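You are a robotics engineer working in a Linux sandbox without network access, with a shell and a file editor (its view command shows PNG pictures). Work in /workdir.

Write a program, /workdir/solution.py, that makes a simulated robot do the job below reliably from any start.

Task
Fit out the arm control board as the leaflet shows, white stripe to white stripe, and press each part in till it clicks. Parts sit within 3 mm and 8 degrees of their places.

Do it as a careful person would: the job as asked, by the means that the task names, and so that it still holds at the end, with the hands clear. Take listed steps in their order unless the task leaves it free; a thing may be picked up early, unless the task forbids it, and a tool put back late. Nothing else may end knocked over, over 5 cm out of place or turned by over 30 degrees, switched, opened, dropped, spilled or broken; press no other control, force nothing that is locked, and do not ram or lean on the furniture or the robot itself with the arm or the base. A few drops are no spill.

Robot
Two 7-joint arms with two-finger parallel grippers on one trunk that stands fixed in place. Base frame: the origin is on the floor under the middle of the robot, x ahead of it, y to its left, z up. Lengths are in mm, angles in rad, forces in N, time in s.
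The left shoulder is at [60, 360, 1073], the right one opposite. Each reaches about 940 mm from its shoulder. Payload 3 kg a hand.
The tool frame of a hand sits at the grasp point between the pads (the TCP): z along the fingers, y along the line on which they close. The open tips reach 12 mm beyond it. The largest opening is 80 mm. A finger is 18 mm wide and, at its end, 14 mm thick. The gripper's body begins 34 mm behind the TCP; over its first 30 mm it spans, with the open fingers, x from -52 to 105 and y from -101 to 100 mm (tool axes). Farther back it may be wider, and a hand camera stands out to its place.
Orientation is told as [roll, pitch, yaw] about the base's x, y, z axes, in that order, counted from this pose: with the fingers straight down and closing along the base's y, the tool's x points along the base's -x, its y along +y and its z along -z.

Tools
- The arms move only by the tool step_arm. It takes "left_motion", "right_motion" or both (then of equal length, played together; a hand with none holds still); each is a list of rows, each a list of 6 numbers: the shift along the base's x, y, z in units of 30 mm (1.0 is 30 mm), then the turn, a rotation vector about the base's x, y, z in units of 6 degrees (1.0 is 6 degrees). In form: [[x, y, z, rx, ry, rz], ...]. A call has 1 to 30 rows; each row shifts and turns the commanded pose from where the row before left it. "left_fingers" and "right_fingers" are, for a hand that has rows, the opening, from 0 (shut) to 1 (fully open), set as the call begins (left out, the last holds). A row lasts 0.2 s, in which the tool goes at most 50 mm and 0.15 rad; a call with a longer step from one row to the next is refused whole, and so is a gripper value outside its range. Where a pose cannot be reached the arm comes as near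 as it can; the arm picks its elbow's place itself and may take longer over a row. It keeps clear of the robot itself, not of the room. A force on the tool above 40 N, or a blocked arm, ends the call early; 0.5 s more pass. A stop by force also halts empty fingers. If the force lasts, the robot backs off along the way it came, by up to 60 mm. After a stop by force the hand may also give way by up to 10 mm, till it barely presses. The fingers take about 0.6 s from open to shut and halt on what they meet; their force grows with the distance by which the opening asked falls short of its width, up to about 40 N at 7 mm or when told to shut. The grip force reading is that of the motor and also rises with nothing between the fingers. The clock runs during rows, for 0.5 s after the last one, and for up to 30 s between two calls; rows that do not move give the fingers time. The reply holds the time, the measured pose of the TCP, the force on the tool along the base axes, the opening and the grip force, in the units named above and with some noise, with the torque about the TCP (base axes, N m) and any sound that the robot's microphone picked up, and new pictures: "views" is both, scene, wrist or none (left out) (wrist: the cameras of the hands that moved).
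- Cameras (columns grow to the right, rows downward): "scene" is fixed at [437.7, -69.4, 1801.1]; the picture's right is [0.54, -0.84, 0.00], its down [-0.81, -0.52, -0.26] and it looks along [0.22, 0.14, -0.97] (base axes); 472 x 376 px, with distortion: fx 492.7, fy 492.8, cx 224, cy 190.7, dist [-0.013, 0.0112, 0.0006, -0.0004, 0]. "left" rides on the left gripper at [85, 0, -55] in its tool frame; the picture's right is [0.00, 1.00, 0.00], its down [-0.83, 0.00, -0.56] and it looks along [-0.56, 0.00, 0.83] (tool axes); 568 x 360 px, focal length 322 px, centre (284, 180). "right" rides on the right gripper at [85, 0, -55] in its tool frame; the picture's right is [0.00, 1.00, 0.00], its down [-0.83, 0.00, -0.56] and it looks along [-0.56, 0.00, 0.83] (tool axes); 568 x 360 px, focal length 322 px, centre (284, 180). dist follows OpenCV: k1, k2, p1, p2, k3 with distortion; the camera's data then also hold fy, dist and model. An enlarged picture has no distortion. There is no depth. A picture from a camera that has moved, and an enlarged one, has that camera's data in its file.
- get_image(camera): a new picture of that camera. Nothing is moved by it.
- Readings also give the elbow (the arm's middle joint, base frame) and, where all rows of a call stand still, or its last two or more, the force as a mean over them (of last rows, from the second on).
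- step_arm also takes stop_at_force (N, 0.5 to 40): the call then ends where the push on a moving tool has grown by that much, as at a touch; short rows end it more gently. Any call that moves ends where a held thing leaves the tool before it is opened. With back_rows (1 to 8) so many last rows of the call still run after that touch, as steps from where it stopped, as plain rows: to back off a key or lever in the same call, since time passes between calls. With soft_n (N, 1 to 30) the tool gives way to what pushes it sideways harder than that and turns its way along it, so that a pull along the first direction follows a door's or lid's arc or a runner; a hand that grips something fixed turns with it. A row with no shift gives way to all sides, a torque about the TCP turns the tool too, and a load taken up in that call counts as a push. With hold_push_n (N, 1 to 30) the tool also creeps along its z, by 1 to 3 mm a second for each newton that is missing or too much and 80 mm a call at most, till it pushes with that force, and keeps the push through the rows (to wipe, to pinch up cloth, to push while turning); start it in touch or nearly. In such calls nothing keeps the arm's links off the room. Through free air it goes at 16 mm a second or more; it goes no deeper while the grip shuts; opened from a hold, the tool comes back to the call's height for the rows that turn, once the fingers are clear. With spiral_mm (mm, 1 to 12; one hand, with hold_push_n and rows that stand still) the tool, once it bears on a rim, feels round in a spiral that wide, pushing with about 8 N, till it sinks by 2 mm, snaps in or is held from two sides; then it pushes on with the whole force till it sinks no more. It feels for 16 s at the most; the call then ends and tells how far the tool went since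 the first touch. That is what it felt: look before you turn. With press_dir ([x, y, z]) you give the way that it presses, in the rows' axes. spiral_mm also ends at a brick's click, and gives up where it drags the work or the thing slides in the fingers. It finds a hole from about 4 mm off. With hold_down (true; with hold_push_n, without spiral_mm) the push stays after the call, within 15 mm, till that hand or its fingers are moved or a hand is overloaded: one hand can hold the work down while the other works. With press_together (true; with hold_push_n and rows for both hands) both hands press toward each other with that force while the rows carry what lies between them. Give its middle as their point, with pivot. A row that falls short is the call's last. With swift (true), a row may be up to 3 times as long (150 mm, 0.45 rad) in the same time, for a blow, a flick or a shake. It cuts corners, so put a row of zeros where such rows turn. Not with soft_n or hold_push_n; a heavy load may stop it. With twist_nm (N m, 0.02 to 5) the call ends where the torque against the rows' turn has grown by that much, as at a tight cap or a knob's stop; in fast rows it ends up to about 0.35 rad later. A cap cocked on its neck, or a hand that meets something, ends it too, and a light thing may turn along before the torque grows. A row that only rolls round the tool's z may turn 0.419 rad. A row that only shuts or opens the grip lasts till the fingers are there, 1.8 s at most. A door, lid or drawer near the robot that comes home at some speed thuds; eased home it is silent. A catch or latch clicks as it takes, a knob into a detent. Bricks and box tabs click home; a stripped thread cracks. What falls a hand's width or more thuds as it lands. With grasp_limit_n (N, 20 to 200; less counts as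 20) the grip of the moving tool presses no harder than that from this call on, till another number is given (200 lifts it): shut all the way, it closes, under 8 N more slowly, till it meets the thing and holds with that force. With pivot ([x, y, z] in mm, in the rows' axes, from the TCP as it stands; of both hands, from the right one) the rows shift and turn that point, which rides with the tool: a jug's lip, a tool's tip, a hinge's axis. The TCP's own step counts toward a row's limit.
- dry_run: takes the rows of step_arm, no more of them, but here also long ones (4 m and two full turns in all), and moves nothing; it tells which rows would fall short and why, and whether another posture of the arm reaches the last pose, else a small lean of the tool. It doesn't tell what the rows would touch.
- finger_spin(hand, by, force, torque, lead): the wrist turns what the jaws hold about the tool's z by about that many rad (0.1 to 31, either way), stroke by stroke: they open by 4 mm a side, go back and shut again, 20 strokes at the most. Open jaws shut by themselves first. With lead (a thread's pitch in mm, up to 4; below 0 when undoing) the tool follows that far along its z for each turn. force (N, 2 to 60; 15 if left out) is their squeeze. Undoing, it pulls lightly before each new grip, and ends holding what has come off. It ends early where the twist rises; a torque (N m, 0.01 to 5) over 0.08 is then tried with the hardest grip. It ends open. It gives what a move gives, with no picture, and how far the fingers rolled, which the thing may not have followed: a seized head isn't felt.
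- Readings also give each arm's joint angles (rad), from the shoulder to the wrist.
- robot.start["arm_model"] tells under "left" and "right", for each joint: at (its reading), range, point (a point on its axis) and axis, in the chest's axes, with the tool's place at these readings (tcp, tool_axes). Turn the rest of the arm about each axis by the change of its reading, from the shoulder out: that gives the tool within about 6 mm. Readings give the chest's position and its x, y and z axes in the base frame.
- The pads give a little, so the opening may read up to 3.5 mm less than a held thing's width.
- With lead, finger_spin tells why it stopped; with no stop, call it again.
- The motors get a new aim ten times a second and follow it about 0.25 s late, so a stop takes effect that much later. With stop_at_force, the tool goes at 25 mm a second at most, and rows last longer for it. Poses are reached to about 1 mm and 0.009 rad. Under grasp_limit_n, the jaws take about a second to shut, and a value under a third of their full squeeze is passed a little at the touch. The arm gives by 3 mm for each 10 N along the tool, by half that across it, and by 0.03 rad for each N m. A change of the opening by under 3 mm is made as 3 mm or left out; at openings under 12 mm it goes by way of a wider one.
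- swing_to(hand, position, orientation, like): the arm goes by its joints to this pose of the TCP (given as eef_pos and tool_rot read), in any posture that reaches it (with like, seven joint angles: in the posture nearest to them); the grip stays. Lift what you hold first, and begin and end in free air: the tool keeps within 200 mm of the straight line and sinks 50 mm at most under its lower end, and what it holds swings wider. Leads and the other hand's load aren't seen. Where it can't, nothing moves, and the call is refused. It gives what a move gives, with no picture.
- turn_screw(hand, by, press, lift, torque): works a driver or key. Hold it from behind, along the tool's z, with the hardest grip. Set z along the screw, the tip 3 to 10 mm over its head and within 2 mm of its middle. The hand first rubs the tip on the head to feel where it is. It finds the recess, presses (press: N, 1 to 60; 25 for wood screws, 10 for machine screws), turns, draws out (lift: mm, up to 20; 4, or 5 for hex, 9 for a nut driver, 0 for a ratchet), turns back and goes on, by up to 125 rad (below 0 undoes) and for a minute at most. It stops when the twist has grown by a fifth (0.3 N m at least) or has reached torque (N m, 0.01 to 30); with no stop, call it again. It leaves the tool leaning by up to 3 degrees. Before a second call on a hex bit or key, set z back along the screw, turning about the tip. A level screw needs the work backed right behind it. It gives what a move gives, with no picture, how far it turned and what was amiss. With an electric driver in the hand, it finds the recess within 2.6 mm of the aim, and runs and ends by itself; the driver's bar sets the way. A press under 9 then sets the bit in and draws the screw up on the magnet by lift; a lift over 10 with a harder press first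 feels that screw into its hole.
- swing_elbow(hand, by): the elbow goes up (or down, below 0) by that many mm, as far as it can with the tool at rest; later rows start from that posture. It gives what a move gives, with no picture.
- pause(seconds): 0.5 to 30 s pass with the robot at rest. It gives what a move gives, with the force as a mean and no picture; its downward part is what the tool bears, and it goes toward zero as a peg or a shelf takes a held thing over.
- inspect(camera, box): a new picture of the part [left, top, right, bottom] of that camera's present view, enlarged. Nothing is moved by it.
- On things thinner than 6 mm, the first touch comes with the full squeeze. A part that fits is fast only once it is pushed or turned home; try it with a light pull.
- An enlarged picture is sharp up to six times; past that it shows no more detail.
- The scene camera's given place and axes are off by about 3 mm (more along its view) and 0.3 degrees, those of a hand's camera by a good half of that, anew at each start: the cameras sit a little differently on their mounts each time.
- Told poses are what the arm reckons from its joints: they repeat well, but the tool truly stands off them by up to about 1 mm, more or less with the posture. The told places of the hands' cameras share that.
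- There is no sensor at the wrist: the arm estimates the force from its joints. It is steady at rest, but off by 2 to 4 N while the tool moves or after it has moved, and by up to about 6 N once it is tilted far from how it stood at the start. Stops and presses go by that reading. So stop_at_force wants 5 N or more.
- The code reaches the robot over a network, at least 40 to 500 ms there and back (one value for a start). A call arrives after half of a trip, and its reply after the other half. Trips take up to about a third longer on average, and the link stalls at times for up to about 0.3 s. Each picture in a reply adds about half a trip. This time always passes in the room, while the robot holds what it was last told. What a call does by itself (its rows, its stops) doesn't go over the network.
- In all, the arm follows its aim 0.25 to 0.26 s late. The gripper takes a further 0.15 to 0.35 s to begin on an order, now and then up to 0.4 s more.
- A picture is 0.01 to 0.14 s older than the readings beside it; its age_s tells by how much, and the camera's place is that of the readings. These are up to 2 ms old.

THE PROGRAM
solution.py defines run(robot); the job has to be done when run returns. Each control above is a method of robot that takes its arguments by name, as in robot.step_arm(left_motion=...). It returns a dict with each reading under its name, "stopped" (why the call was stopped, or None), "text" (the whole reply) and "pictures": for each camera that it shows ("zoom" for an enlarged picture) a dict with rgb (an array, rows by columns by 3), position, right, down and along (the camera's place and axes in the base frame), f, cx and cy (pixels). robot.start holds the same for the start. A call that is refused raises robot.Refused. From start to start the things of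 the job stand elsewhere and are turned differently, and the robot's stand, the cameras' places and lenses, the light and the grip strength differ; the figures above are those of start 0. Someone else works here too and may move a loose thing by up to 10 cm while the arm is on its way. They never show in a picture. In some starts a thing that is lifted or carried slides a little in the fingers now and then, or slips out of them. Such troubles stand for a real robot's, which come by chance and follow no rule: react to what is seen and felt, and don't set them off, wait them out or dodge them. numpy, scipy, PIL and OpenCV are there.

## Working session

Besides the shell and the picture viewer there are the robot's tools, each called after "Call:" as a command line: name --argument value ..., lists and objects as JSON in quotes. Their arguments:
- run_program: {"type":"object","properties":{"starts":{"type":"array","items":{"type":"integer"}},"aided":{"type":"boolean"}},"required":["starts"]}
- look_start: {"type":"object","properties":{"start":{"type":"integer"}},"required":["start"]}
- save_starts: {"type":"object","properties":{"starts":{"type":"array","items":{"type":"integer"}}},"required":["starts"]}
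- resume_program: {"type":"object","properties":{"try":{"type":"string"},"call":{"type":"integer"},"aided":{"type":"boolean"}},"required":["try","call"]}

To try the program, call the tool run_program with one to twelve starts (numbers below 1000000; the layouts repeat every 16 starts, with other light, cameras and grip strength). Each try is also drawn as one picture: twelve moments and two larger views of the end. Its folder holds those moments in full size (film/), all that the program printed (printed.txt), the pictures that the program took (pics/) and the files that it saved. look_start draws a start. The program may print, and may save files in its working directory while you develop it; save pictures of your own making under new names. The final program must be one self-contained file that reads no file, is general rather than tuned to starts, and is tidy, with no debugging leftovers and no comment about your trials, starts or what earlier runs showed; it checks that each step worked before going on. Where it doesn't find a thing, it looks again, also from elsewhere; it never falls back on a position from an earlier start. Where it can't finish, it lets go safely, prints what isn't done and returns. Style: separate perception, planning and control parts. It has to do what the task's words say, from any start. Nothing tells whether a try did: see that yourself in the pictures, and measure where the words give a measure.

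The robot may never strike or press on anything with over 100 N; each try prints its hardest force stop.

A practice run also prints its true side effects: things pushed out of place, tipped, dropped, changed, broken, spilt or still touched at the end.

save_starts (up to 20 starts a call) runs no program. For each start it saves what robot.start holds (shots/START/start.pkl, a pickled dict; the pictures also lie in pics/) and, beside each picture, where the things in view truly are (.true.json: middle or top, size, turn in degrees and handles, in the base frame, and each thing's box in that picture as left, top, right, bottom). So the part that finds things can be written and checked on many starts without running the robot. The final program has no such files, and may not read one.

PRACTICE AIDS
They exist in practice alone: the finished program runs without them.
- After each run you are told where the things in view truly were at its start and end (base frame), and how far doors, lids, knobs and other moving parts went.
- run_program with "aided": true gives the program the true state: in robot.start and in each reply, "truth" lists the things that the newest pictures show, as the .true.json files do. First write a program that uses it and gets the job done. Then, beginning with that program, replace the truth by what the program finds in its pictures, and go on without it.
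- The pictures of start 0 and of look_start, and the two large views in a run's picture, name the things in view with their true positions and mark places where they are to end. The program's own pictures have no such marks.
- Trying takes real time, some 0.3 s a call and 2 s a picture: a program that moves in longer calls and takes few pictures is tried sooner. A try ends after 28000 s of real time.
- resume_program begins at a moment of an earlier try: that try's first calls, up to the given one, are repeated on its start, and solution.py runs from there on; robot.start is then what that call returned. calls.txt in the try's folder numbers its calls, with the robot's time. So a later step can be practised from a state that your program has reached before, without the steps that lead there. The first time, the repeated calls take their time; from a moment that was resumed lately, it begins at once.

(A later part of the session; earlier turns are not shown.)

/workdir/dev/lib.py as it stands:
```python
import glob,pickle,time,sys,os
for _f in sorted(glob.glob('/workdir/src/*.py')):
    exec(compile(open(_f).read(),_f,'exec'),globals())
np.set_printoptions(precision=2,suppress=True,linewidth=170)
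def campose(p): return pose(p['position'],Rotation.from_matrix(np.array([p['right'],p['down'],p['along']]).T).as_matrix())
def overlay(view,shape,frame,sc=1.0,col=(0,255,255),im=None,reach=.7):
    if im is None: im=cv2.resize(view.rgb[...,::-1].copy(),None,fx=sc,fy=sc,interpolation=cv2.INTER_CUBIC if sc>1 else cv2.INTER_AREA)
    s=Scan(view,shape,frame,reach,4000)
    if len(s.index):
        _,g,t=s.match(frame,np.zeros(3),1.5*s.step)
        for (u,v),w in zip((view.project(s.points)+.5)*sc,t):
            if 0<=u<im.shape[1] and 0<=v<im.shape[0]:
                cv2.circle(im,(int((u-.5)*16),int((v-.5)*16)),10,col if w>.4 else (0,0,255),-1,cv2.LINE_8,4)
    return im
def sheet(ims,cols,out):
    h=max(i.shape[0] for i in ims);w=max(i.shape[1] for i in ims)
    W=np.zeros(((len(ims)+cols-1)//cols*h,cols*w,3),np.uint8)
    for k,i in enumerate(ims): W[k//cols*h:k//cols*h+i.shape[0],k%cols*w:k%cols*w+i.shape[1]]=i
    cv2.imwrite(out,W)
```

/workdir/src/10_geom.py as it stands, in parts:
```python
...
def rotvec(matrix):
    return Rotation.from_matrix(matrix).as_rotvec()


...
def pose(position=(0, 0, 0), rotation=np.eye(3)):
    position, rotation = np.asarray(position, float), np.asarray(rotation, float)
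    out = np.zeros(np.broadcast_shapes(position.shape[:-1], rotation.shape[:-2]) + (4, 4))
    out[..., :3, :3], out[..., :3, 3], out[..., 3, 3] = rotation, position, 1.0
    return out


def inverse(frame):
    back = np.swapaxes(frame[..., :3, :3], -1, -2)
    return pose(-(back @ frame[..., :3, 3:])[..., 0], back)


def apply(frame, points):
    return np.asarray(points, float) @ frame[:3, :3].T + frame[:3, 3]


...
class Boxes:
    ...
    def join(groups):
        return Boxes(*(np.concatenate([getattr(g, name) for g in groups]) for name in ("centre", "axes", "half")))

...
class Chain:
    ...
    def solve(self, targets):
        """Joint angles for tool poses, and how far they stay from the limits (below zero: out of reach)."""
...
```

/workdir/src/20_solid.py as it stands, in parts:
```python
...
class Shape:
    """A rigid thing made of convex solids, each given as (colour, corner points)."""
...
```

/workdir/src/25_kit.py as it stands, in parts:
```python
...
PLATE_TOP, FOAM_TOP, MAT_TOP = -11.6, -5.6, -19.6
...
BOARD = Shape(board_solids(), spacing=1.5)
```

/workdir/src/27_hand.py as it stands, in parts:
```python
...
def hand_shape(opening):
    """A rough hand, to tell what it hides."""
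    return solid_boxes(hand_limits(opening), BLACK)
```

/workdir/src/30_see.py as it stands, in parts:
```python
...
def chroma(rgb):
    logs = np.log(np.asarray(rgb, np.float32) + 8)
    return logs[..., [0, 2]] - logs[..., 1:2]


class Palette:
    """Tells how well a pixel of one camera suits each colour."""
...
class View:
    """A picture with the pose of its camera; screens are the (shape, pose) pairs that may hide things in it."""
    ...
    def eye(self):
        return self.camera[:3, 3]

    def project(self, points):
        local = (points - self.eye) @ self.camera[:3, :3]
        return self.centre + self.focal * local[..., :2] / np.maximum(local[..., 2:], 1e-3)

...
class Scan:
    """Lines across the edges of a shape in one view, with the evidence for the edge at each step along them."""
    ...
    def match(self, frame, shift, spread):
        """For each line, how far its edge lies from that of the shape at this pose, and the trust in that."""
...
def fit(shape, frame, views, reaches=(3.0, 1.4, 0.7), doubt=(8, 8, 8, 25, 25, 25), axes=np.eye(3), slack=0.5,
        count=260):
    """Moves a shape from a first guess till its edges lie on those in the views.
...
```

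```bash
cd /workdir && cat dev/t1.py | head -30; cat > dev/data.py <<'E'
from lib import *
def load(n):
    D=pickle.load(open(f'/workdir/data/s{n}.pkl','rb'))
    for p in D['pics']: p['rgb']=cv2.imdecode(p['rgb'],1)
    return D
def mkview(p,pal=None):
    return View(p,p['camera'],pal,[(hand_shape(round(o)),t) for o,t in p['hands']])
def pics(D,tag,side=None): return [p for p in D['pics'] if p['tag']==tag and side in(None,p['side'])]
E
cd dev && python -c "
from data import *
ims=[];ov=[]
for n in range(16):
    D=load(n)
    ims.append(cv2.resize(pics(D,'leafz')[0]['rgb'][...,::-1],None,fx=.75,fy=.75,interpolation=cv2.INTER_AREA)); ov.append(cv2.resize(pics(D,'over')[0]['rgb'][...,::-1],None,fx=.75,fy=.75,interpolation=cv2.INTER_AREA))
    print(n,ims[-1].shape)
sheet(ims,4,'../tmp/a.png');sheet(ov,4,'../tmp/b.png')
"
```

```text
from pmodels import *
D=pickle.load(open('/workdir/data/m.pkl','rb'))
def gains(tint): return (np.exp(-0.29-tint[0]),1,np.exp(0.27-tint[1]))
def mat_tint(idx):
    t=np.vstack([chroma(cv2.blur(D[i][1]['rgb'],(5,5))[::4,::4]).reshape(-1,2) for i in idx]); c=np.array([-.22,.18])
    for r in(.15,.1,.06,.06): c=np.median(t[np.linalg.norm(t-c,axis=1)<r],0)
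    return c
def mk(idx):
    pal=Palette(gains(mat_tint(idx))); return [View(D[i][1],campose(D[i][1]),pal) for i in idx]
def start(build,idx):
    views=mk(idx); t=D[idx[0]][0]; sh=Shape(build(NS(**build.p))); best=None
    for tilt in {t['tilt'],-t['tilt']}:
      for R in [turn('z',t['yaw'])@turn(a,tilt)@turn('z',b) for a in 'xy' for b in (0,180)]:
        T=pose(np.array(t['centre'])-R@sh.middle,R); r=fit(sh,T,views,slack=1)
        if best is None or r.support>best.support: best=r
    return [views,best.pose]
R=lambda a,b:list(range(a,b+1))
G={plug:[R(0,5)],fuse:[R(6,11)],relay:[R(12,16)],processor:[R(17,22),R(68,73)],network:[R(23,28)],driver:[R(47,52)],fan:[R(53,58),R(59,64),R(74,78)],arming:[R(65,67),R(79,84)]}
if __name__=='__main__':
  ims=[]
  for b,sets in G.items():
    if len(sys.argv)>1 and b.__name__ not in sys.argv[1:]: continue
    t0=time.time(); S=[start(b,i) for i in sets]
    p=dimfit(b,S,fixed=('w','bev') if b not in (fuse,) else ('w2','bev')); sh=Shape(b(NS(**p)),.5)
    for (views,T,sf),i in zip(S,sets):
        print('   ',apply(T,sh.middle)-D[i[0]][0]['centre'],round(time.time()-t0,1))
    pickle.dump((p,[(i,s[1],s[2]) for s,i in zip(S,sets)]),open(f'/workdir/data/fit_{b.__name__}.pkl','wb'))
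    views,T,sf=S[-1]
    ims+=[overlay(views[k],sh,shifted(T,sf[k]),.9) for k in ((1,3) if len(sys.argv)!=2 else range(len(views)))]
  sheet(ims,3 if len(ims)<13 else 4,'/workdir/tmp/a.png')
0 (270, 426, 3)
1 (270, 426, 3)
2 (270, 426, 3)
3 (270, 426, 3)
4 (270, 426, 3)
5 (270, 426, 3)
6 (270, 426, 3)
7 (270, 426, 3)
8 (270, 426, 3)
9 (270, 426, 3)
10 (270, 426, 3)
11 (270, 426, 3)
12 (270, 426, 3)
13 (270, 426, 3)
14 (270, 426, 3)
15 (270, 426, 3)
```

View /workdir/tmp/a.png

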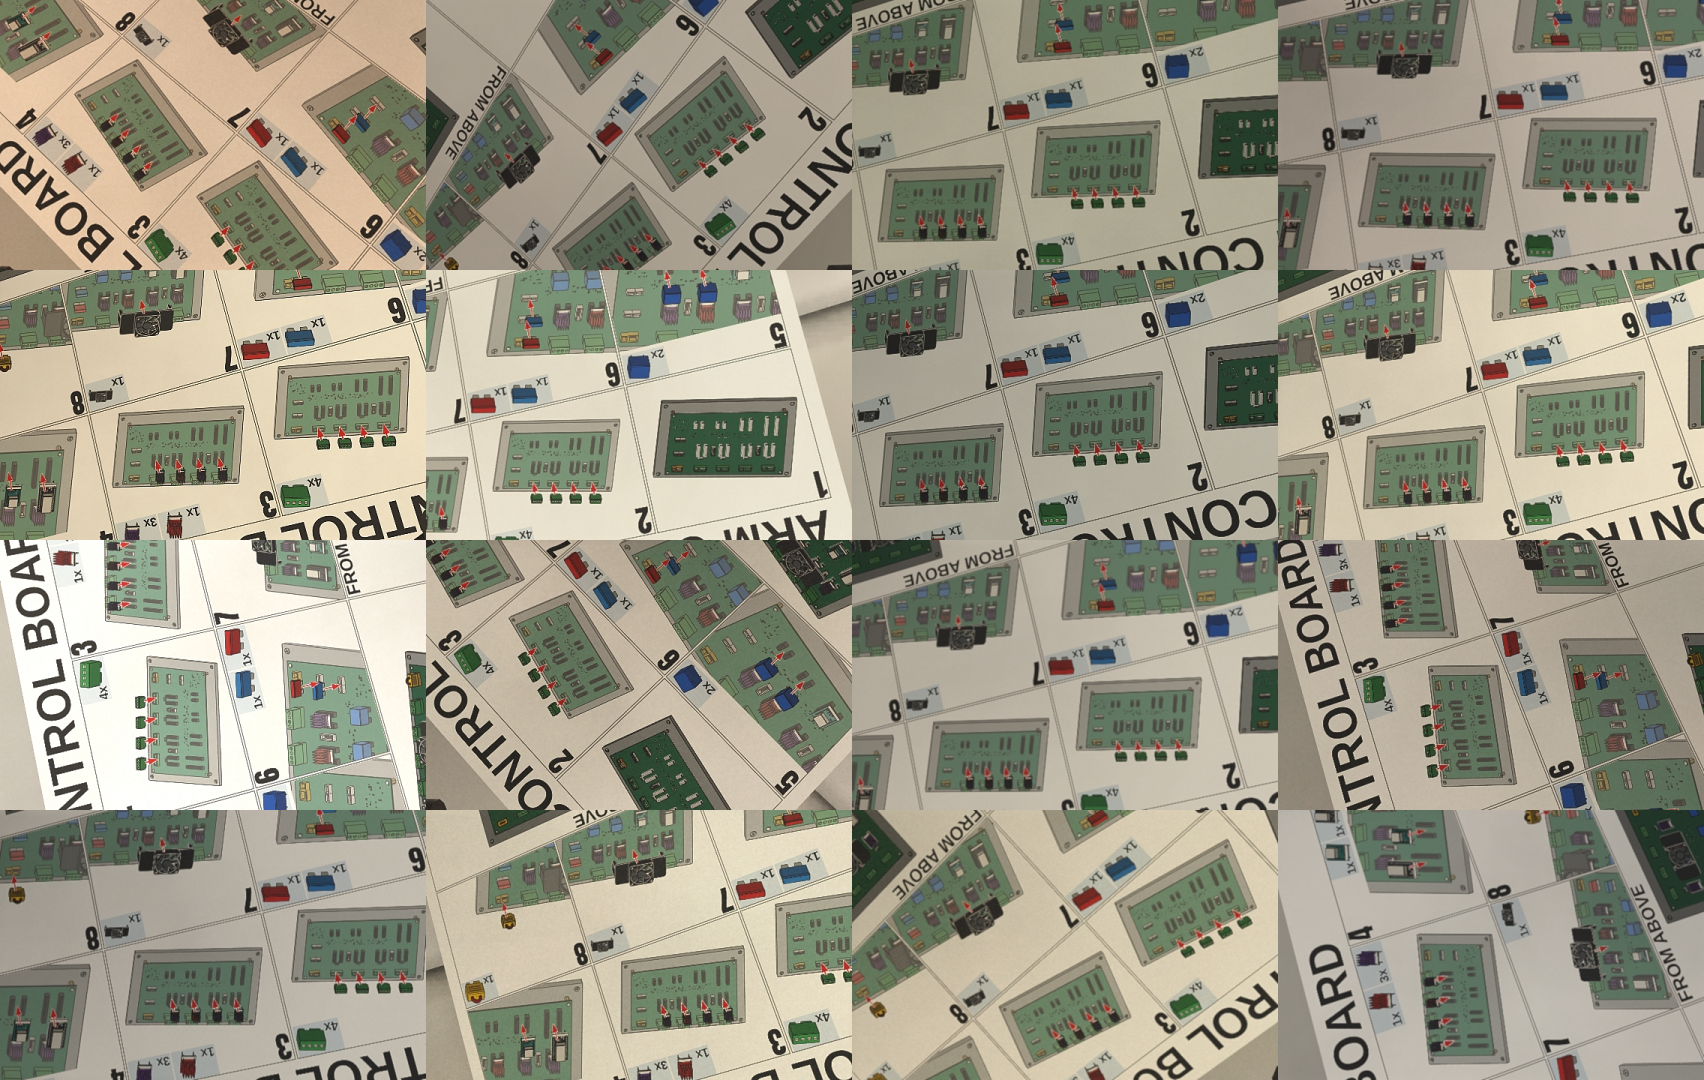

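View /workdir/tmp/b.png

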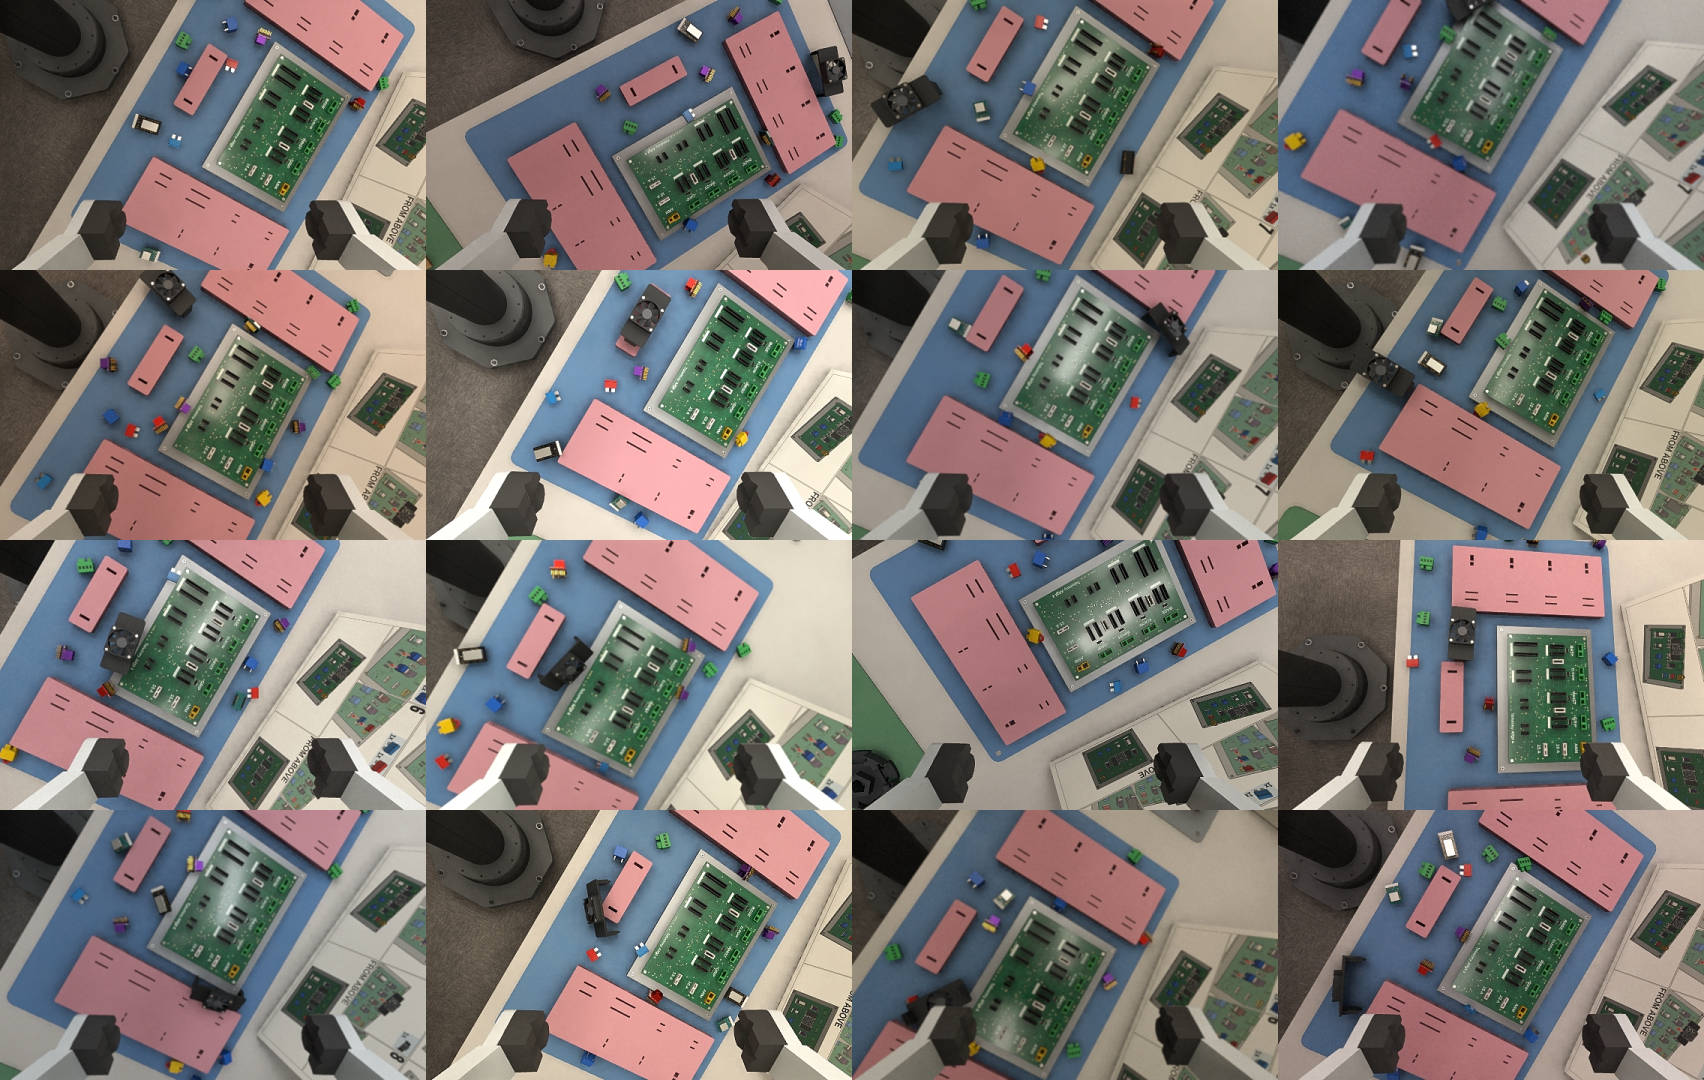

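```bash
cd /workdir/dev && cat >> data.py <<'E'
def mat_tint(rgbs):
    t=np.vstack([chroma(cv2.blur(r,(5,5))[::4,::4]).reshape(-1,2) for r in rgbs]); c=np.array([-.22,.18])
    for r in(.25,.15,.1,.06,.06): c=np.median(t[np.linalg.norm(t-c,axis=1)<r],0)
    return c
def pals(D):
    out={}
    for s in('left','right'):
        t=mat_tint([p['rgb'] for p in pics(D,'wide',s)]); out[s]=Palette((np.exp(-0.29-t[0]),1,np.exp(0.27-t[1])))
    return out
E
cat > t3.py <<'E'
from data import *
ims=[];B={}
for n in range(16):
    D=load(n); P=pals(D); bx,by=D['board']
    out=[]
    for s in('right','left'):
        vs=[mkview(p,P[s]) for p in pics(D,'board',s)]
        t0=time.time();r=fit(BOARD,pose((bx,by,761.6)),vs,reaches=(10,4,1.5),doubt=(10,10,3,.3,.3,3),slack=.7,count=500)
        out.append(r.pose); print(n,s,P[s].gains,r.pose[:3,3],np.degrees(rotvec(r.pose[:3,:3])),round(r.support,2),round(time.time()-t0,2))
    B[n]=out
    row=[]
    for s,T in zip(('right','left'),out):
        v=mkview(pics(D,'wide',s)[0]); sg=1 if s=='left' else -1
        xs=np.arange(200,-280,-1.5); ys=np.arange(400,0,-1.5) if sg>0 else np.arange(0,-400,-1.5); X,Y=np.meshgrid(xs,ys,indexing='ij')
        row.append(cv2.remap(v.rgb,v.project(apply(T,np.stack([X,Y,X*0+FOAM_TOP],-1))).astype(np.float32),None,1))
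    ims.append(np.hstack(row[::-1])[...,::-1])
pickle.dump(B,open('../data/boards.pkl','wb'))
sheet(ims[:12],3,'../tmp/a.png')
print([ (t['name'],t['centre'],t['size']) for t in D['truth'] if max(t['size'])>90])
E
OPENBLAS_NUM_THREADS=1 python t3.py
```

```text
0 right [0.92 1.   1.11] [695.74  36.79 760.03] [ 0.03  0.01 -0.11] 0.73 0.1
0 left [0.86 1.   1.16] [695.06  35.26 763.79] [ 0.11  0.07 -0.06] 0.69 0.11
1 right [0.92 1.   1.07] [695.    35.97 759.92] [-0.03 -0.09 -0.02] 0.73 0.1
1 left [0.94 1.   1.07] [693.82  33.79 761.34] [ 0.13 -0.03 -0.07] 0.69 0.09
2 right [0.93 1.   1.12] [595.28  35.71 762.77] [-0.04 -0.16  0.05] 0.72 0.1
2 left [0.97 1.   1.11] [595.26  35.34 762.44] [ 0.33 -0.03  0.01] 0.69 0.1
3 right [0.97 1.   1.03] [546.99  36.43 761.29] [-0.1  -0.05  0.05] 0.66 0.09
3 left [0.94 1.   1.06] [545.29  34.43 762.24] [ 0.1  -0.14  0.02] 0.68 0.09
4 right [0.89 1.   1.13] [644.49 -16.01 763.33] [-0.12 -0.02 -0.12] 0.71 0.09
4 left [0.92 1.   1.13] [643.59 -14.13 760.81] [0.04 0.11 0.11] 0.68 0.09
5 right [0.95 1.   1.09] [694.19  85.79 766.24] [ 0.01 -0.08 -0.07] 0.71 0.09
5 left [0.96 1.   1.09] [693.34  84.83 763.29] [0.1  0.06 0.07] 0.7 0.09
6 right [0.96 1.   1.06] [595.22  35.42 764.13] [-0.01 -0.11 -0.07] 0.72 0.09
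6 left [0.97 1.   1.07] [596.55  35.62 762.31] [ 0.07 -0.13  0.05] 0.69 0.09
7 right [0.94 1.   1.13] [645.85  84.13 759.8 ] [-0.12 -0.14 -0.16] 0.73 0.08
7 left [0.95 1.   1.11] [646.74  85.46 762.92] [ 0.12 -0.14  0.07] 0.69 0.08
8 right [0.96 1.   1.06] [543.21 -14.02 759.69] [-0.    0.07  0.16] 0.71 0.08
8 left [0.96 1.   1.05] [545.38 -14.94 762.24] [0.08 0.11 0.09] 0.67 0.09
9 right [0.97 1.   1.08] [594.56 -64.56 763.18] [-0.06 -0.08 -0.06] 0.7 0.1
9 left [0.94 1.   1.09] [596.2  -66.08 761.2 ] [ 0.03 -0.01  0.17] 0.66 0.11
10 right [0.95 1.   1.06] [545.75  86.75 760.9 ] [ 0.07 -0.02  0.03] 0.74 0.09
10 left [0.96 1.   1.06] [547.49  82.73 761.83] [ 0.14 -0.04  0.05] 0.69 0.09
11 right [0.92 1.   1.1 ] [695.42 -62.85 759.86] [ 0.06 -0.05 -0.1 ] 0.73 0.19
11 left [0.94 1.   1.07] [695.74 -66.28 761.04] [ 0.17 -0.03  0.28] 0.7 0.21
12 right [0.99 1.   1.02] [595.88  35.79 761.79] [-0.22 -0.04 -0.06] 0.72 0.09
12 left [0.97 1.   1.04] [594.07  35.32 762.98] [0.03 0.05 0.13] 0.7 0.09
13 right [0.94 1.   1.13] [694.08  36.73 763.05] [0.07 0.07 0.03] 0.71 0.09
13 left [0.95 1.   1.11] [695.09  36.16 763.6 ] [ 0.14 -0.06  0.08] 0.69 0.09
14 right [0.93 1.   1.12] [ 595.89 -113.08  760.42] [-0.1  -0.07  0.16] 0.7 0.09
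14 left [0.94 1.   1.12] [ 596.03 -115.84  761.87] [ 0.07 -0.01  0.05] 0.67 0.09
15 right [0.9  1.   1.05] [645.28 -12.92 760.33] [-0.1  -0.06  0.1 ] 0.74 0.08
15 left [0.97 1.   1.03] [646.66 -14.34 763.8 ] [ 0.12 -0.03  0.11] 0.68 0.08
[('leaflet', [911.0, 58.0, 873.0], [420.0, 193.0, 265.0]), ('middle carrier', [690.0, -510.0, 752.0], [107.0, 106.0, 21.0])]
```

View /workdir/tmp/a.png

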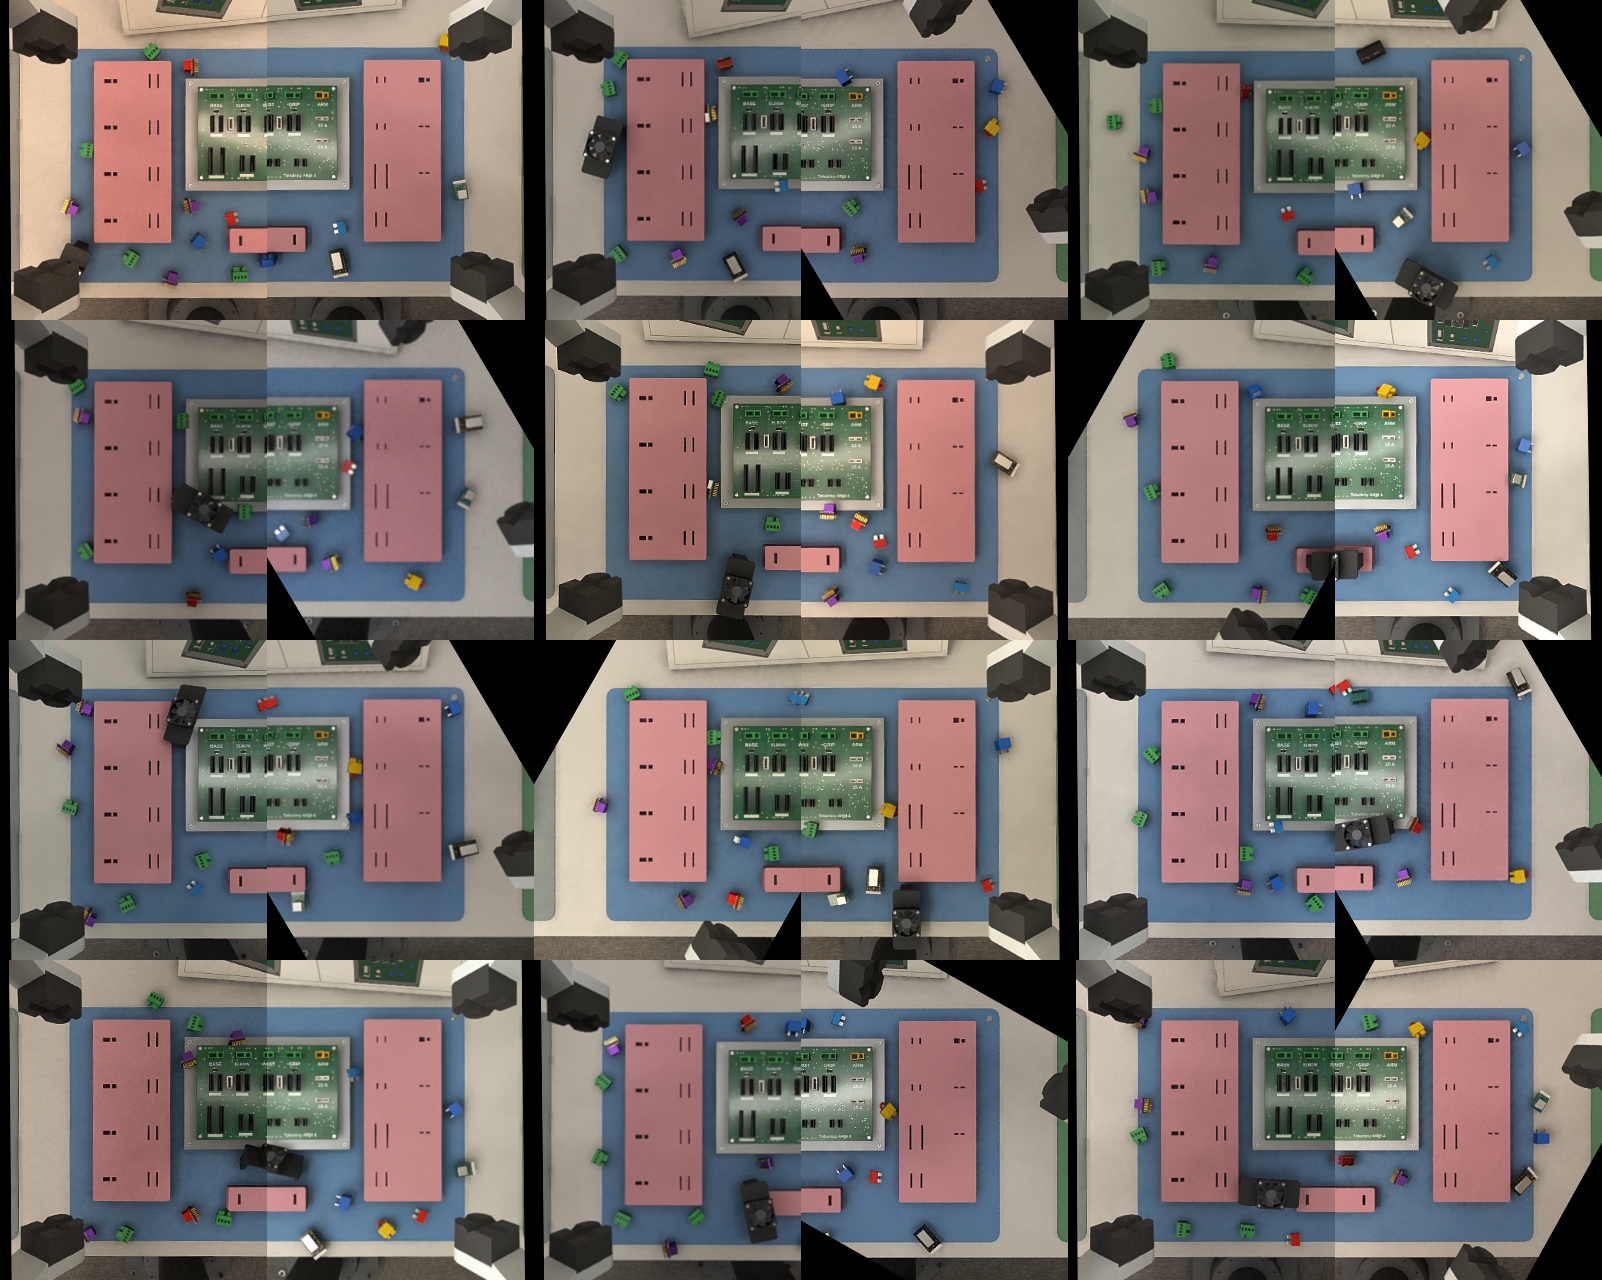

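```bash
cd /workdir/dev && python -c "
from data import *
ims=[]
for n,s in((0,'right'),(3,'left'),(8,'left')):
    D=load(n)
    for p in pics(D,'finger',s): ims.append(p['rgb'][...,::-1]); print(p['f'],p['width'],p['rgb'].shape)
sheet(ims,3,'../tmp/a.png')
"
```

```text
927.0 79.9 (360, 568, 3)
928.1 79.9 (360, 568, 3)
838.7 20.1 (360, 568, 3)
934.5 79.9 (360, 568, 3)
934.5 79.9 (360, 568, 3)
845.8 19.7 (360, 568, 3)
934.5 79.9 (360, 568, 3)
934.5 79.9 (360, 568, 3)
845.8 19.5 (360, 568, 3)
```

View /workdir/tmp/a.png

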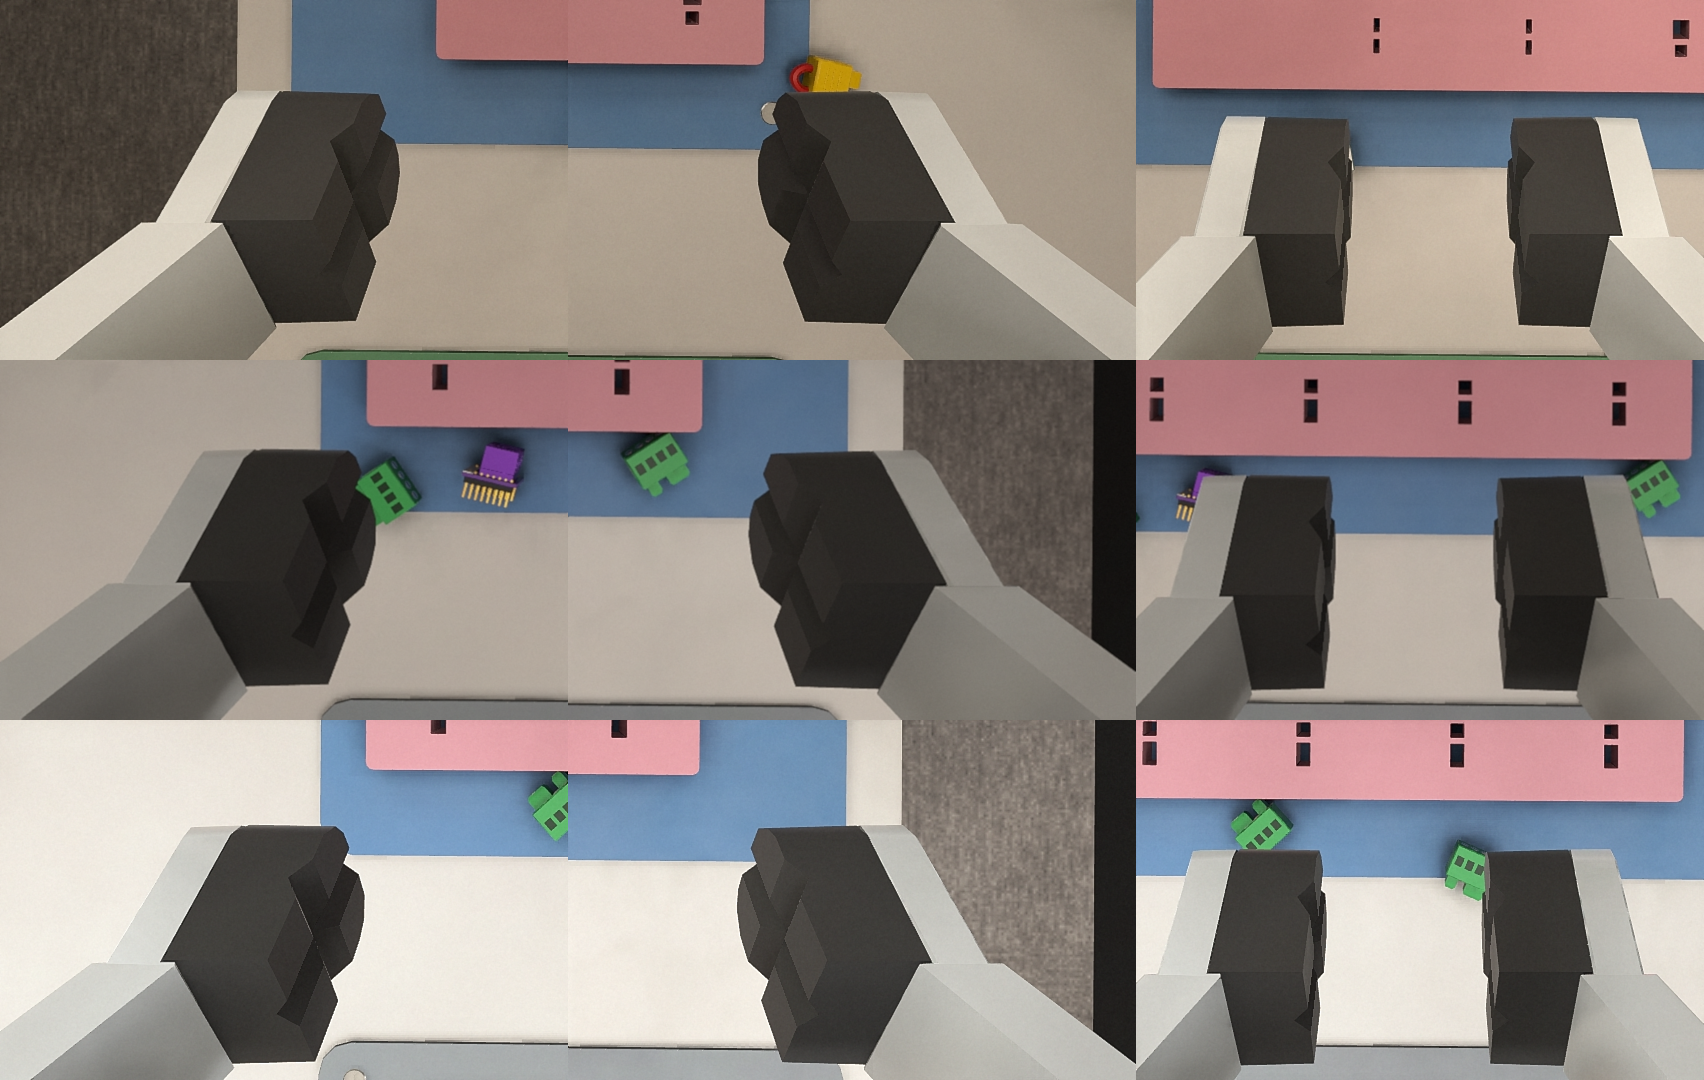

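```bash
cd /workdir/dev && sed -n '/^def dimfit/,$p' pmodels.py; head -20 pmodels.py
```

```text
def dimfit(build,sets,fixed=(),iters=5,sig=.7,reaches=None,slack=.7,count=900):
    """sets: list of [views, pose]; fits the sizes jointly with the poses"""
    p=dict(build.p); p0=dict(p); names=[k for k in p if k not in fixed]
    for it in range(iters):
        sh=Shape(build(NS(**p)),.5); V=sh.corners
        dV=[(np.vstack([q for _,q in build(NS(**{**p,k:p[k]+.01}))])-V)/.01 for k in names]
        H=np.eye(len(names))/sig**2; g=np.array([p0[k]-p[k] for k in names])/sig**2; sup=[]
        reach=reaches[it] if reaches else (2 if it<1 else 1.2 if it<3 else .7)
        for st in sets:
            views=st[0]; r=fit(sh,st[1],views,reaches=(3,reach) if it<1 else (1.5,reach),slack=slack); st[1]=r.pose; sup.append(r.support); st[2:]=[r.shifts]
            n=len(names); m=n+6+3*len(views); A=np.zeros((m,m)); b=np.zeros(m)
            for k,v in enumerate(views):
                s=Scan(v,sh,shifted(r.pose,r.shifts[k]),reach,count)
                if not len(s.index): continue
                pts,gap,tr=s.match(r.pose,r.shifts[k],(4 if it<iters-2 else 2)*s.step); e=sh.ends[s.index]; t=sh.shares[s.index]
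                al=s.across@r.pose[:3,:3]
                J=np.zeros((len(gap),m)); J[:,:n]=np.stack([((d[e[:,0]]*(1-t)+d[e[:,1]]*t)*al).sum(1) for d in dV],1)
                J[:,n:n+3]=s.across; J[:,n+3:n+6]=np.cross(pts-r.pose[:3,3],s.across); J[:,n+6+3*k:n+9+3*k]=s.across
                W=J.T*tr*s.weights*60/len(gap)/s.noise**2; A+=W@J; b+=W@gap
            A[n:,n:]+=np.diag(np.r_[np.full(6,1e-4),np.full(3*len(views),1/slack**2)]); b[n+6:]-=r.shifts.ravel()/slack**2
            K=A[:n,n:]@np.linalg.inv(A[n:,n:]); H+=A[:n,:n]-K@A[n:,:n]; g+=b[:n]-K@b[n:]
        d=np.linalg.solve(H,g)
        for k,x in zip(names,d): p[k]+=x
        for k in p:
            if k in('dx','dy') : p[k]=max(p[k],.1)
    sd=np.sqrt(np.diag(np.linalg.inv(H)))
    print(build.__name__,'support',np.round(sup,2),' '.join(f'{k}={p[k]:.2f}'+('?' if s>.15 else '') for k,s in zip(names,sd)))
    return p
def board(p):
    S=[(LACQUER,block(p.a,p.b,(-1.6,0))),(STEEL,block(around(p.sx,p.sa),around(p.sy,p.sb),(p.sz-8,p.sz)))]
    def sock(c,x,y,a,b,h=None):
        h=p.h
        S.append((c,block(around(x,a),around(y,b),(0,h))))
        if c in(BLACK,WHITE): S.append((HOLLOW,block(around(x,a-2*p.rim),around(y,b-2*p.rim),(h,h+.02))))
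    def stripe(x,y,w): S.append((WHITE,block(around(x,p.sw),around(y,w),(0,p.st))))
    for k in range(4):
        y=p.y0-k*p.pitch
        sock(GREEN,p.px,y+p.py,p.pa,p.pb,p.ph)
        for s in(-1,1): sock(BLACK,p.dx_,y+s*p.dr,p.da,p.db)
        stripe(p.dsx,y,p.dsw)
    for s in(-1,1):
        sock(WHITE,p.fx,p.fy+s*p.fr,p.fa,p.fb,p.fh)
        sock(BLACK,p.cx,p.cy+s*p.cr,p.ca,p.db); sock(BLACK,p.nx,p.ny+s*p.nr,p.da,p.db)
        for y in(p.ry1,p.ry2): sock(BLACK,p.rx,y+s*p.rr,p.ra,p.rb,p.rh)
    stripe(p.csx,p.cy,p.csw); stripe(p.nsx,p.ny,p.nsw)
    for x in(p.ux1,p.ux2): sock(WHITE,x,p.uy,p.ua,p.ub,p.uh)
    sock(YELLOW,p.ax,p.ay1,p.aa1,p.ab1,p.ah); sock(YELLOW,p.ax,p.ay2,p.aa2,p.ab2,p.ah)
    return S
board.p=dict(a=140,b=210,sa=170,sb=242,sx=0,sy=0,sz=-11.6,h=7,ph=7,fh=7,rh=7,uh=7,ah=7,sw=4,st=.1,y0=78,pitch=40,px=54,py=0,pa=9,pb=22.6,dx_=13.5,dr=6.35,da=24.3,db=5.5,dsx=-2.5,dsw=18,rim=.85,
  fx=13.5,fy=18,fr=40,fa=18,fb=7.2,cx=-40,cy=78,cr=8.9,ca=39.5,nx=-44,ny=33,nr=7.6,ry1=-12,ry2=-52,rx=-44,rr=6,ra=12.1,rb=5.4,csx=-63.5,csw=23,nsx=-61.5,nsw=20,ux1=19.8,ux2=-12.3,uy=-84,ua=5.5,ub=18.8,ax=54,ay1=-80,aa1=10.2,ab1=11.4,ay2=-89.7,aa2=8.2,ab2=8.2)
from lib import *
from types import SimpleNamespace as NS
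def plug(p):
    S=[(GREEN,block(p.w,p.t,(0,p.h),bevel=p.bev))]
    for x,w in((p.x1,p.w1),(p.x2,p.w2)): S.append((GREEN,block(around(x,w),p.pt,(-p.pl,0),taper=(p.dx,p.dy,p.dh))))
    for k in range(4):
        S.append((LACQUER,block(around((k-1.5)*p.pitch,p.sw),(p.t/2,p.t/2+.05),around(p.sz,p.sh))))
        S.append((SILVER,disc((k-1.5)*p.pitch,0,p.sr,(p.h,p.h+.15),8)))
    return S
plug.p=dict(w=22,t=10,h=15,bev=.6,x1=-4.6,w1=9.2,x2=6.5,w2=5.3,pt=5,pl=6,dx=.7,dy=.8,dh=1.6,pitch=5.05,sw=3.4,sz=8.5,sh=4.4,sr=1.9)
def fuse(p,c=CYAN):
    S=[(c,block(p.w,p.t,(0,p.h1),bevel=p.bev)),(c,block(p.w2,p.t2,(p.h1,p.h),bevel=p.bev))]
    for x in(-p.x,p.x): S.append((SILVER,block(around(x,p.bw),p.bt,(-p.pl,0),taper=(p.dx,p.dy,p.dh))))
    return S
fuse.p=dict(w=18.6,t=4.4,h1=10.5,h=13,w2=19,t2=5,bev=.4,x=4.7,bw=5.2,bt=1.2,pl=6,dx=.35,dy=.3,dh=2)
def relay(p):
    S=[(NAVY,block(p.w,p.t,(0,p.h),bevel=p.bev))]
    for x in(-p.x,p.x): S.append((SILVER,block(around(x,p.bt),p.bw,(-p.pl,0),taper=(p.dx,p.dy,p.dh))))
    return S
relay.p=dict(w=19,t=15,h=16,bev=.6,x=6,bw=8,bt=1.4,pl=6,dx=.35,dy=.35,dh=2)
```

```bash
cd /workdir/dev && cat > t4.py <<'E'
from data import *
from types import SimpleNamespace as NS
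def build(p,w):
    S=[]
    for s in(-1,1):
        prof=[(p.h,p.zb),(p.h,p.z1),(p.h-p.c1,p.z2),(p.h-p.c2,p.zt)]
        def prism(y0,y1,prof): return np.array([(a*x,s*(w/2+y),z) for x,z in prof for a in(-1,1) for y in(y0,y1)])
        S.append((BLACK,prism(p.y0,p.y1,prof)))
        prof2=[(p.h2,p.zb2),(p.h2,p.z1),(p.h2-p.c1,p.z2),(p.h2-p.c2,p.zt)]
        S.append((WHITE,prism(p.y1,p.y2,prof2)))
        S.append((WHITE,np.array([(a*x,s*(w/2+y),z) for x,y,z in((p.h2,p.y3,p.zb2),(p.h2,p.y2,p.zb2),(p.h3,p.y3+p.f1,-24),(p.h3,p.y2+p.f2,-24)) for a in(-1,1)])))
    return S
p=dict(h=9,zb=-6.2,z1=8.5,z2=10.8,zt=12.2,c1=1,c2=3.5,y0=0,y1=10,y2=15,y3=9.3,h2=9,h3=10,zb2=-6.2,f1=12,f2=12)
if os.path.exists('../data/fing.pkl') and len(sys.argv)>1: p=pickle.load(open('../data/fing.pkl','rb'))
cams=[]
for n in range(16):
    D=load(n);P=pals(D)
    for s in('left','right'):
        vs=[(View(q,inverse(q['hands'][0][1])@q['camera'],P[s]),q['width']) for q in pics(D,'finger',s)]
        cams.append([vs,np.zeros(3)])
    del D
names=list(p); p0=dict(p)
for c in cams:
    r=fit(Shape(build(NS(**p),80),.5),np.eye(4),[v for v,w in c[0][:2]],reaches=(5,2.5,1.2),doubt=(2,2,3,.01,.01,.01),slack=.01); c[1]=r.pose[:3,3]
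for it,reach in enumerate((2,1.5,1,1,.7,.5,.5)):
    n=len(names); H=np.eye(n)/1.**2; g=np.array([p0[k]-p[k] for k in names])/1.**2; st=[]; sup=[]
    for c in cams:
        A=np.zeros((n+3,n+3)); b=np.zeros(n+3)
        for v,w in c[0]:
            w=80 if w>70 else w
            sh=Shape(build(NS(**p),w),.5); V=sh.corners
            dV=[(np.vstack([q for _,q in build(NS(**{**p,k:p[k]+.01}),w)])-V)/.01 for k in names]
            s=Scan(v,sh,pose(c[1]),reach,400); pts,gap,tr=s.match(pose(c[1]),0,3*s.step); e=sh.ends[s.index]; t=sh.shares[s.index]
            J=np.hstack([np.stack([((d[e[:,0]]*(1-t)+d[e[:,1]]*t)*s.across).sum(1) for d in dV],1),s.across])
            W=J.T*tr*s.weights*20/len(gap)/.1**2; A+=W@J; b+=W@gap; sup.append(tr.mean())
        A[n:,n:]+=np.eye(3)/1.7**2; b[n:]-=c[1]/1.7**2
        K=A[:n,n:]@np.linalg.inv(A[n:,n:]); H+=A[:n,:n]-K@A[n:,:n]; g+=b[:n]-K@b[n:]; st.append((A,b))
    d=np.linalg.solve(H,g)
    for k,x in zip(names,d): p[k]+=x
    for c,(A,b) in zip(cams,st): c[1]=c[1]+np.linalg.solve(A[n:,n:],b[n:]-A[n:,:n]@d)
    print(round(np.mean(sup),2),' '.join(f'{k}={p[k]:.2f}' for k in names))
T=np.array([c[1] for c in cams]); print(T.mean(0),T.std(0)); print(T.T)
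pickle.dump(p,open('../data/fing.pkl','wb'))
ims=[overlay(v,Shape(build(NS(**p),80 if w>70 else w),.5),pose(c[1]),reach=.5) for c in (cams[1],cams[6]) for v,w in c[0]]
sheet(ims,3,'../tmp/a.png')
E
OPENBLAS_NUM_THREADS=1 python t4.py
```

```text
0.68 h=8.77 zb=-5.64 z1=8.86 z2=11.31 zt=12.01 c1=2.02 c2=3.85 y0=0.00 y1=9.48 y2=14.41 y3=8.46 h2=8.92 h3=8.85 zb2=-5.76 f1=11.61 f2=15.84
0.75 h=8.75 zb=-5.65 z1=8.92 z2=11.07 zt=11.75 c1=1.94 c2=3.34 y0=0.01 y1=9.41 y2=14.31 y3=8.18 h2=8.85 h3=10.39 zb2=-5.85 f1=9.81 f2=14.75
0.75 h=8.76 zb=-5.62 z1=8.97 z2=10.88 zt=11.76 c1=1.70 c2=3.22 y0=0.02 y1=9.40 y2=14.28 y3=8.11 h2=8.86 h3=10.97 zb2=-5.89 f1=9.45 f2=14.49
0.75 h=8.77 zb=-5.61 z1=9.00 z2=10.74 zt=11.78 c1=1.52 c2=3.22 y0=0.03 y1=9.41 y2=14.27 y3=8.10 h2=8.87 h3=11.04 zb2=-5.91 f1=9.46 f2=14.61
0.74 h=8.78 zb=-5.61 z1=9.03 z2=10.66 zt=11.82 c1=1.42 c2=3.33 y0=0.04 y1=9.42 y2=14.27 y3=8.08 h2=8.87 h3=11.03 zb2=-5.96 f1=9.58 f2=14.85
0.74 h=8.78 zb=-5.61 z1=9.09 z2=10.65 zt=11.83 c1=1.41 c2=3.37 y0=0.04 y1=9.43 y2=14.27 y3=8.08 h2=8.87 h3=11.08 zb2=-5.98 f1=9.58 f2=14.88
0.75 h=8.77 zb=-5.64 z1=9.24 z2=10.76 zt=11.81 c1=1.56 c2=3.41 y0=0.04 y1=9.43 y2=14.27 y3=8.08 h2=8.85 h3=11.11 zb2=-6.00 f1=9.55 f2=14.87
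[-0.18  0.23  0.21] [1.6  1.15 1.59]
[[ 0.85 -0.84 -1.05 -1.89 -0.1   0.04  0.86 -1.24  0.12  0.62 -0.29  4.67  0.98  1.9  -0.66 -2.01 -0.19 -0.55 -0.88  0.28 -3.31 -1.63  0.85 -2.91  0.99 -1.34  0.28
   2.18  0.05  0.31  1.32 -3.2 ]
 [-0.53  1.35 -0.85  0.23  1.46 -0.23  0.33  2.62 -1.63 -0.64 -1.75  0.58  0.71  0.67  0.97 -0.01 -0.98  2.06 -1.24  1.08  1.54 -0.2  -0.66  0.31  1.23 -1.05  0.27
   1.1   1.12  0.25 -2.3   1.41]
 [-1.74  1.75  0.34  2.74 -0.67 -0.4   1.02  0.45  1.32 -1.21 -1.37 -3.29 -0.23 -2.2   0.17  1.1  -0.23  2.9   0.83 -0.98  0.68  1.26  1.57  2.56 -0.95  0.18 -1.96
  -0.84  0.31  3.39 -1.71  1.78]]
```

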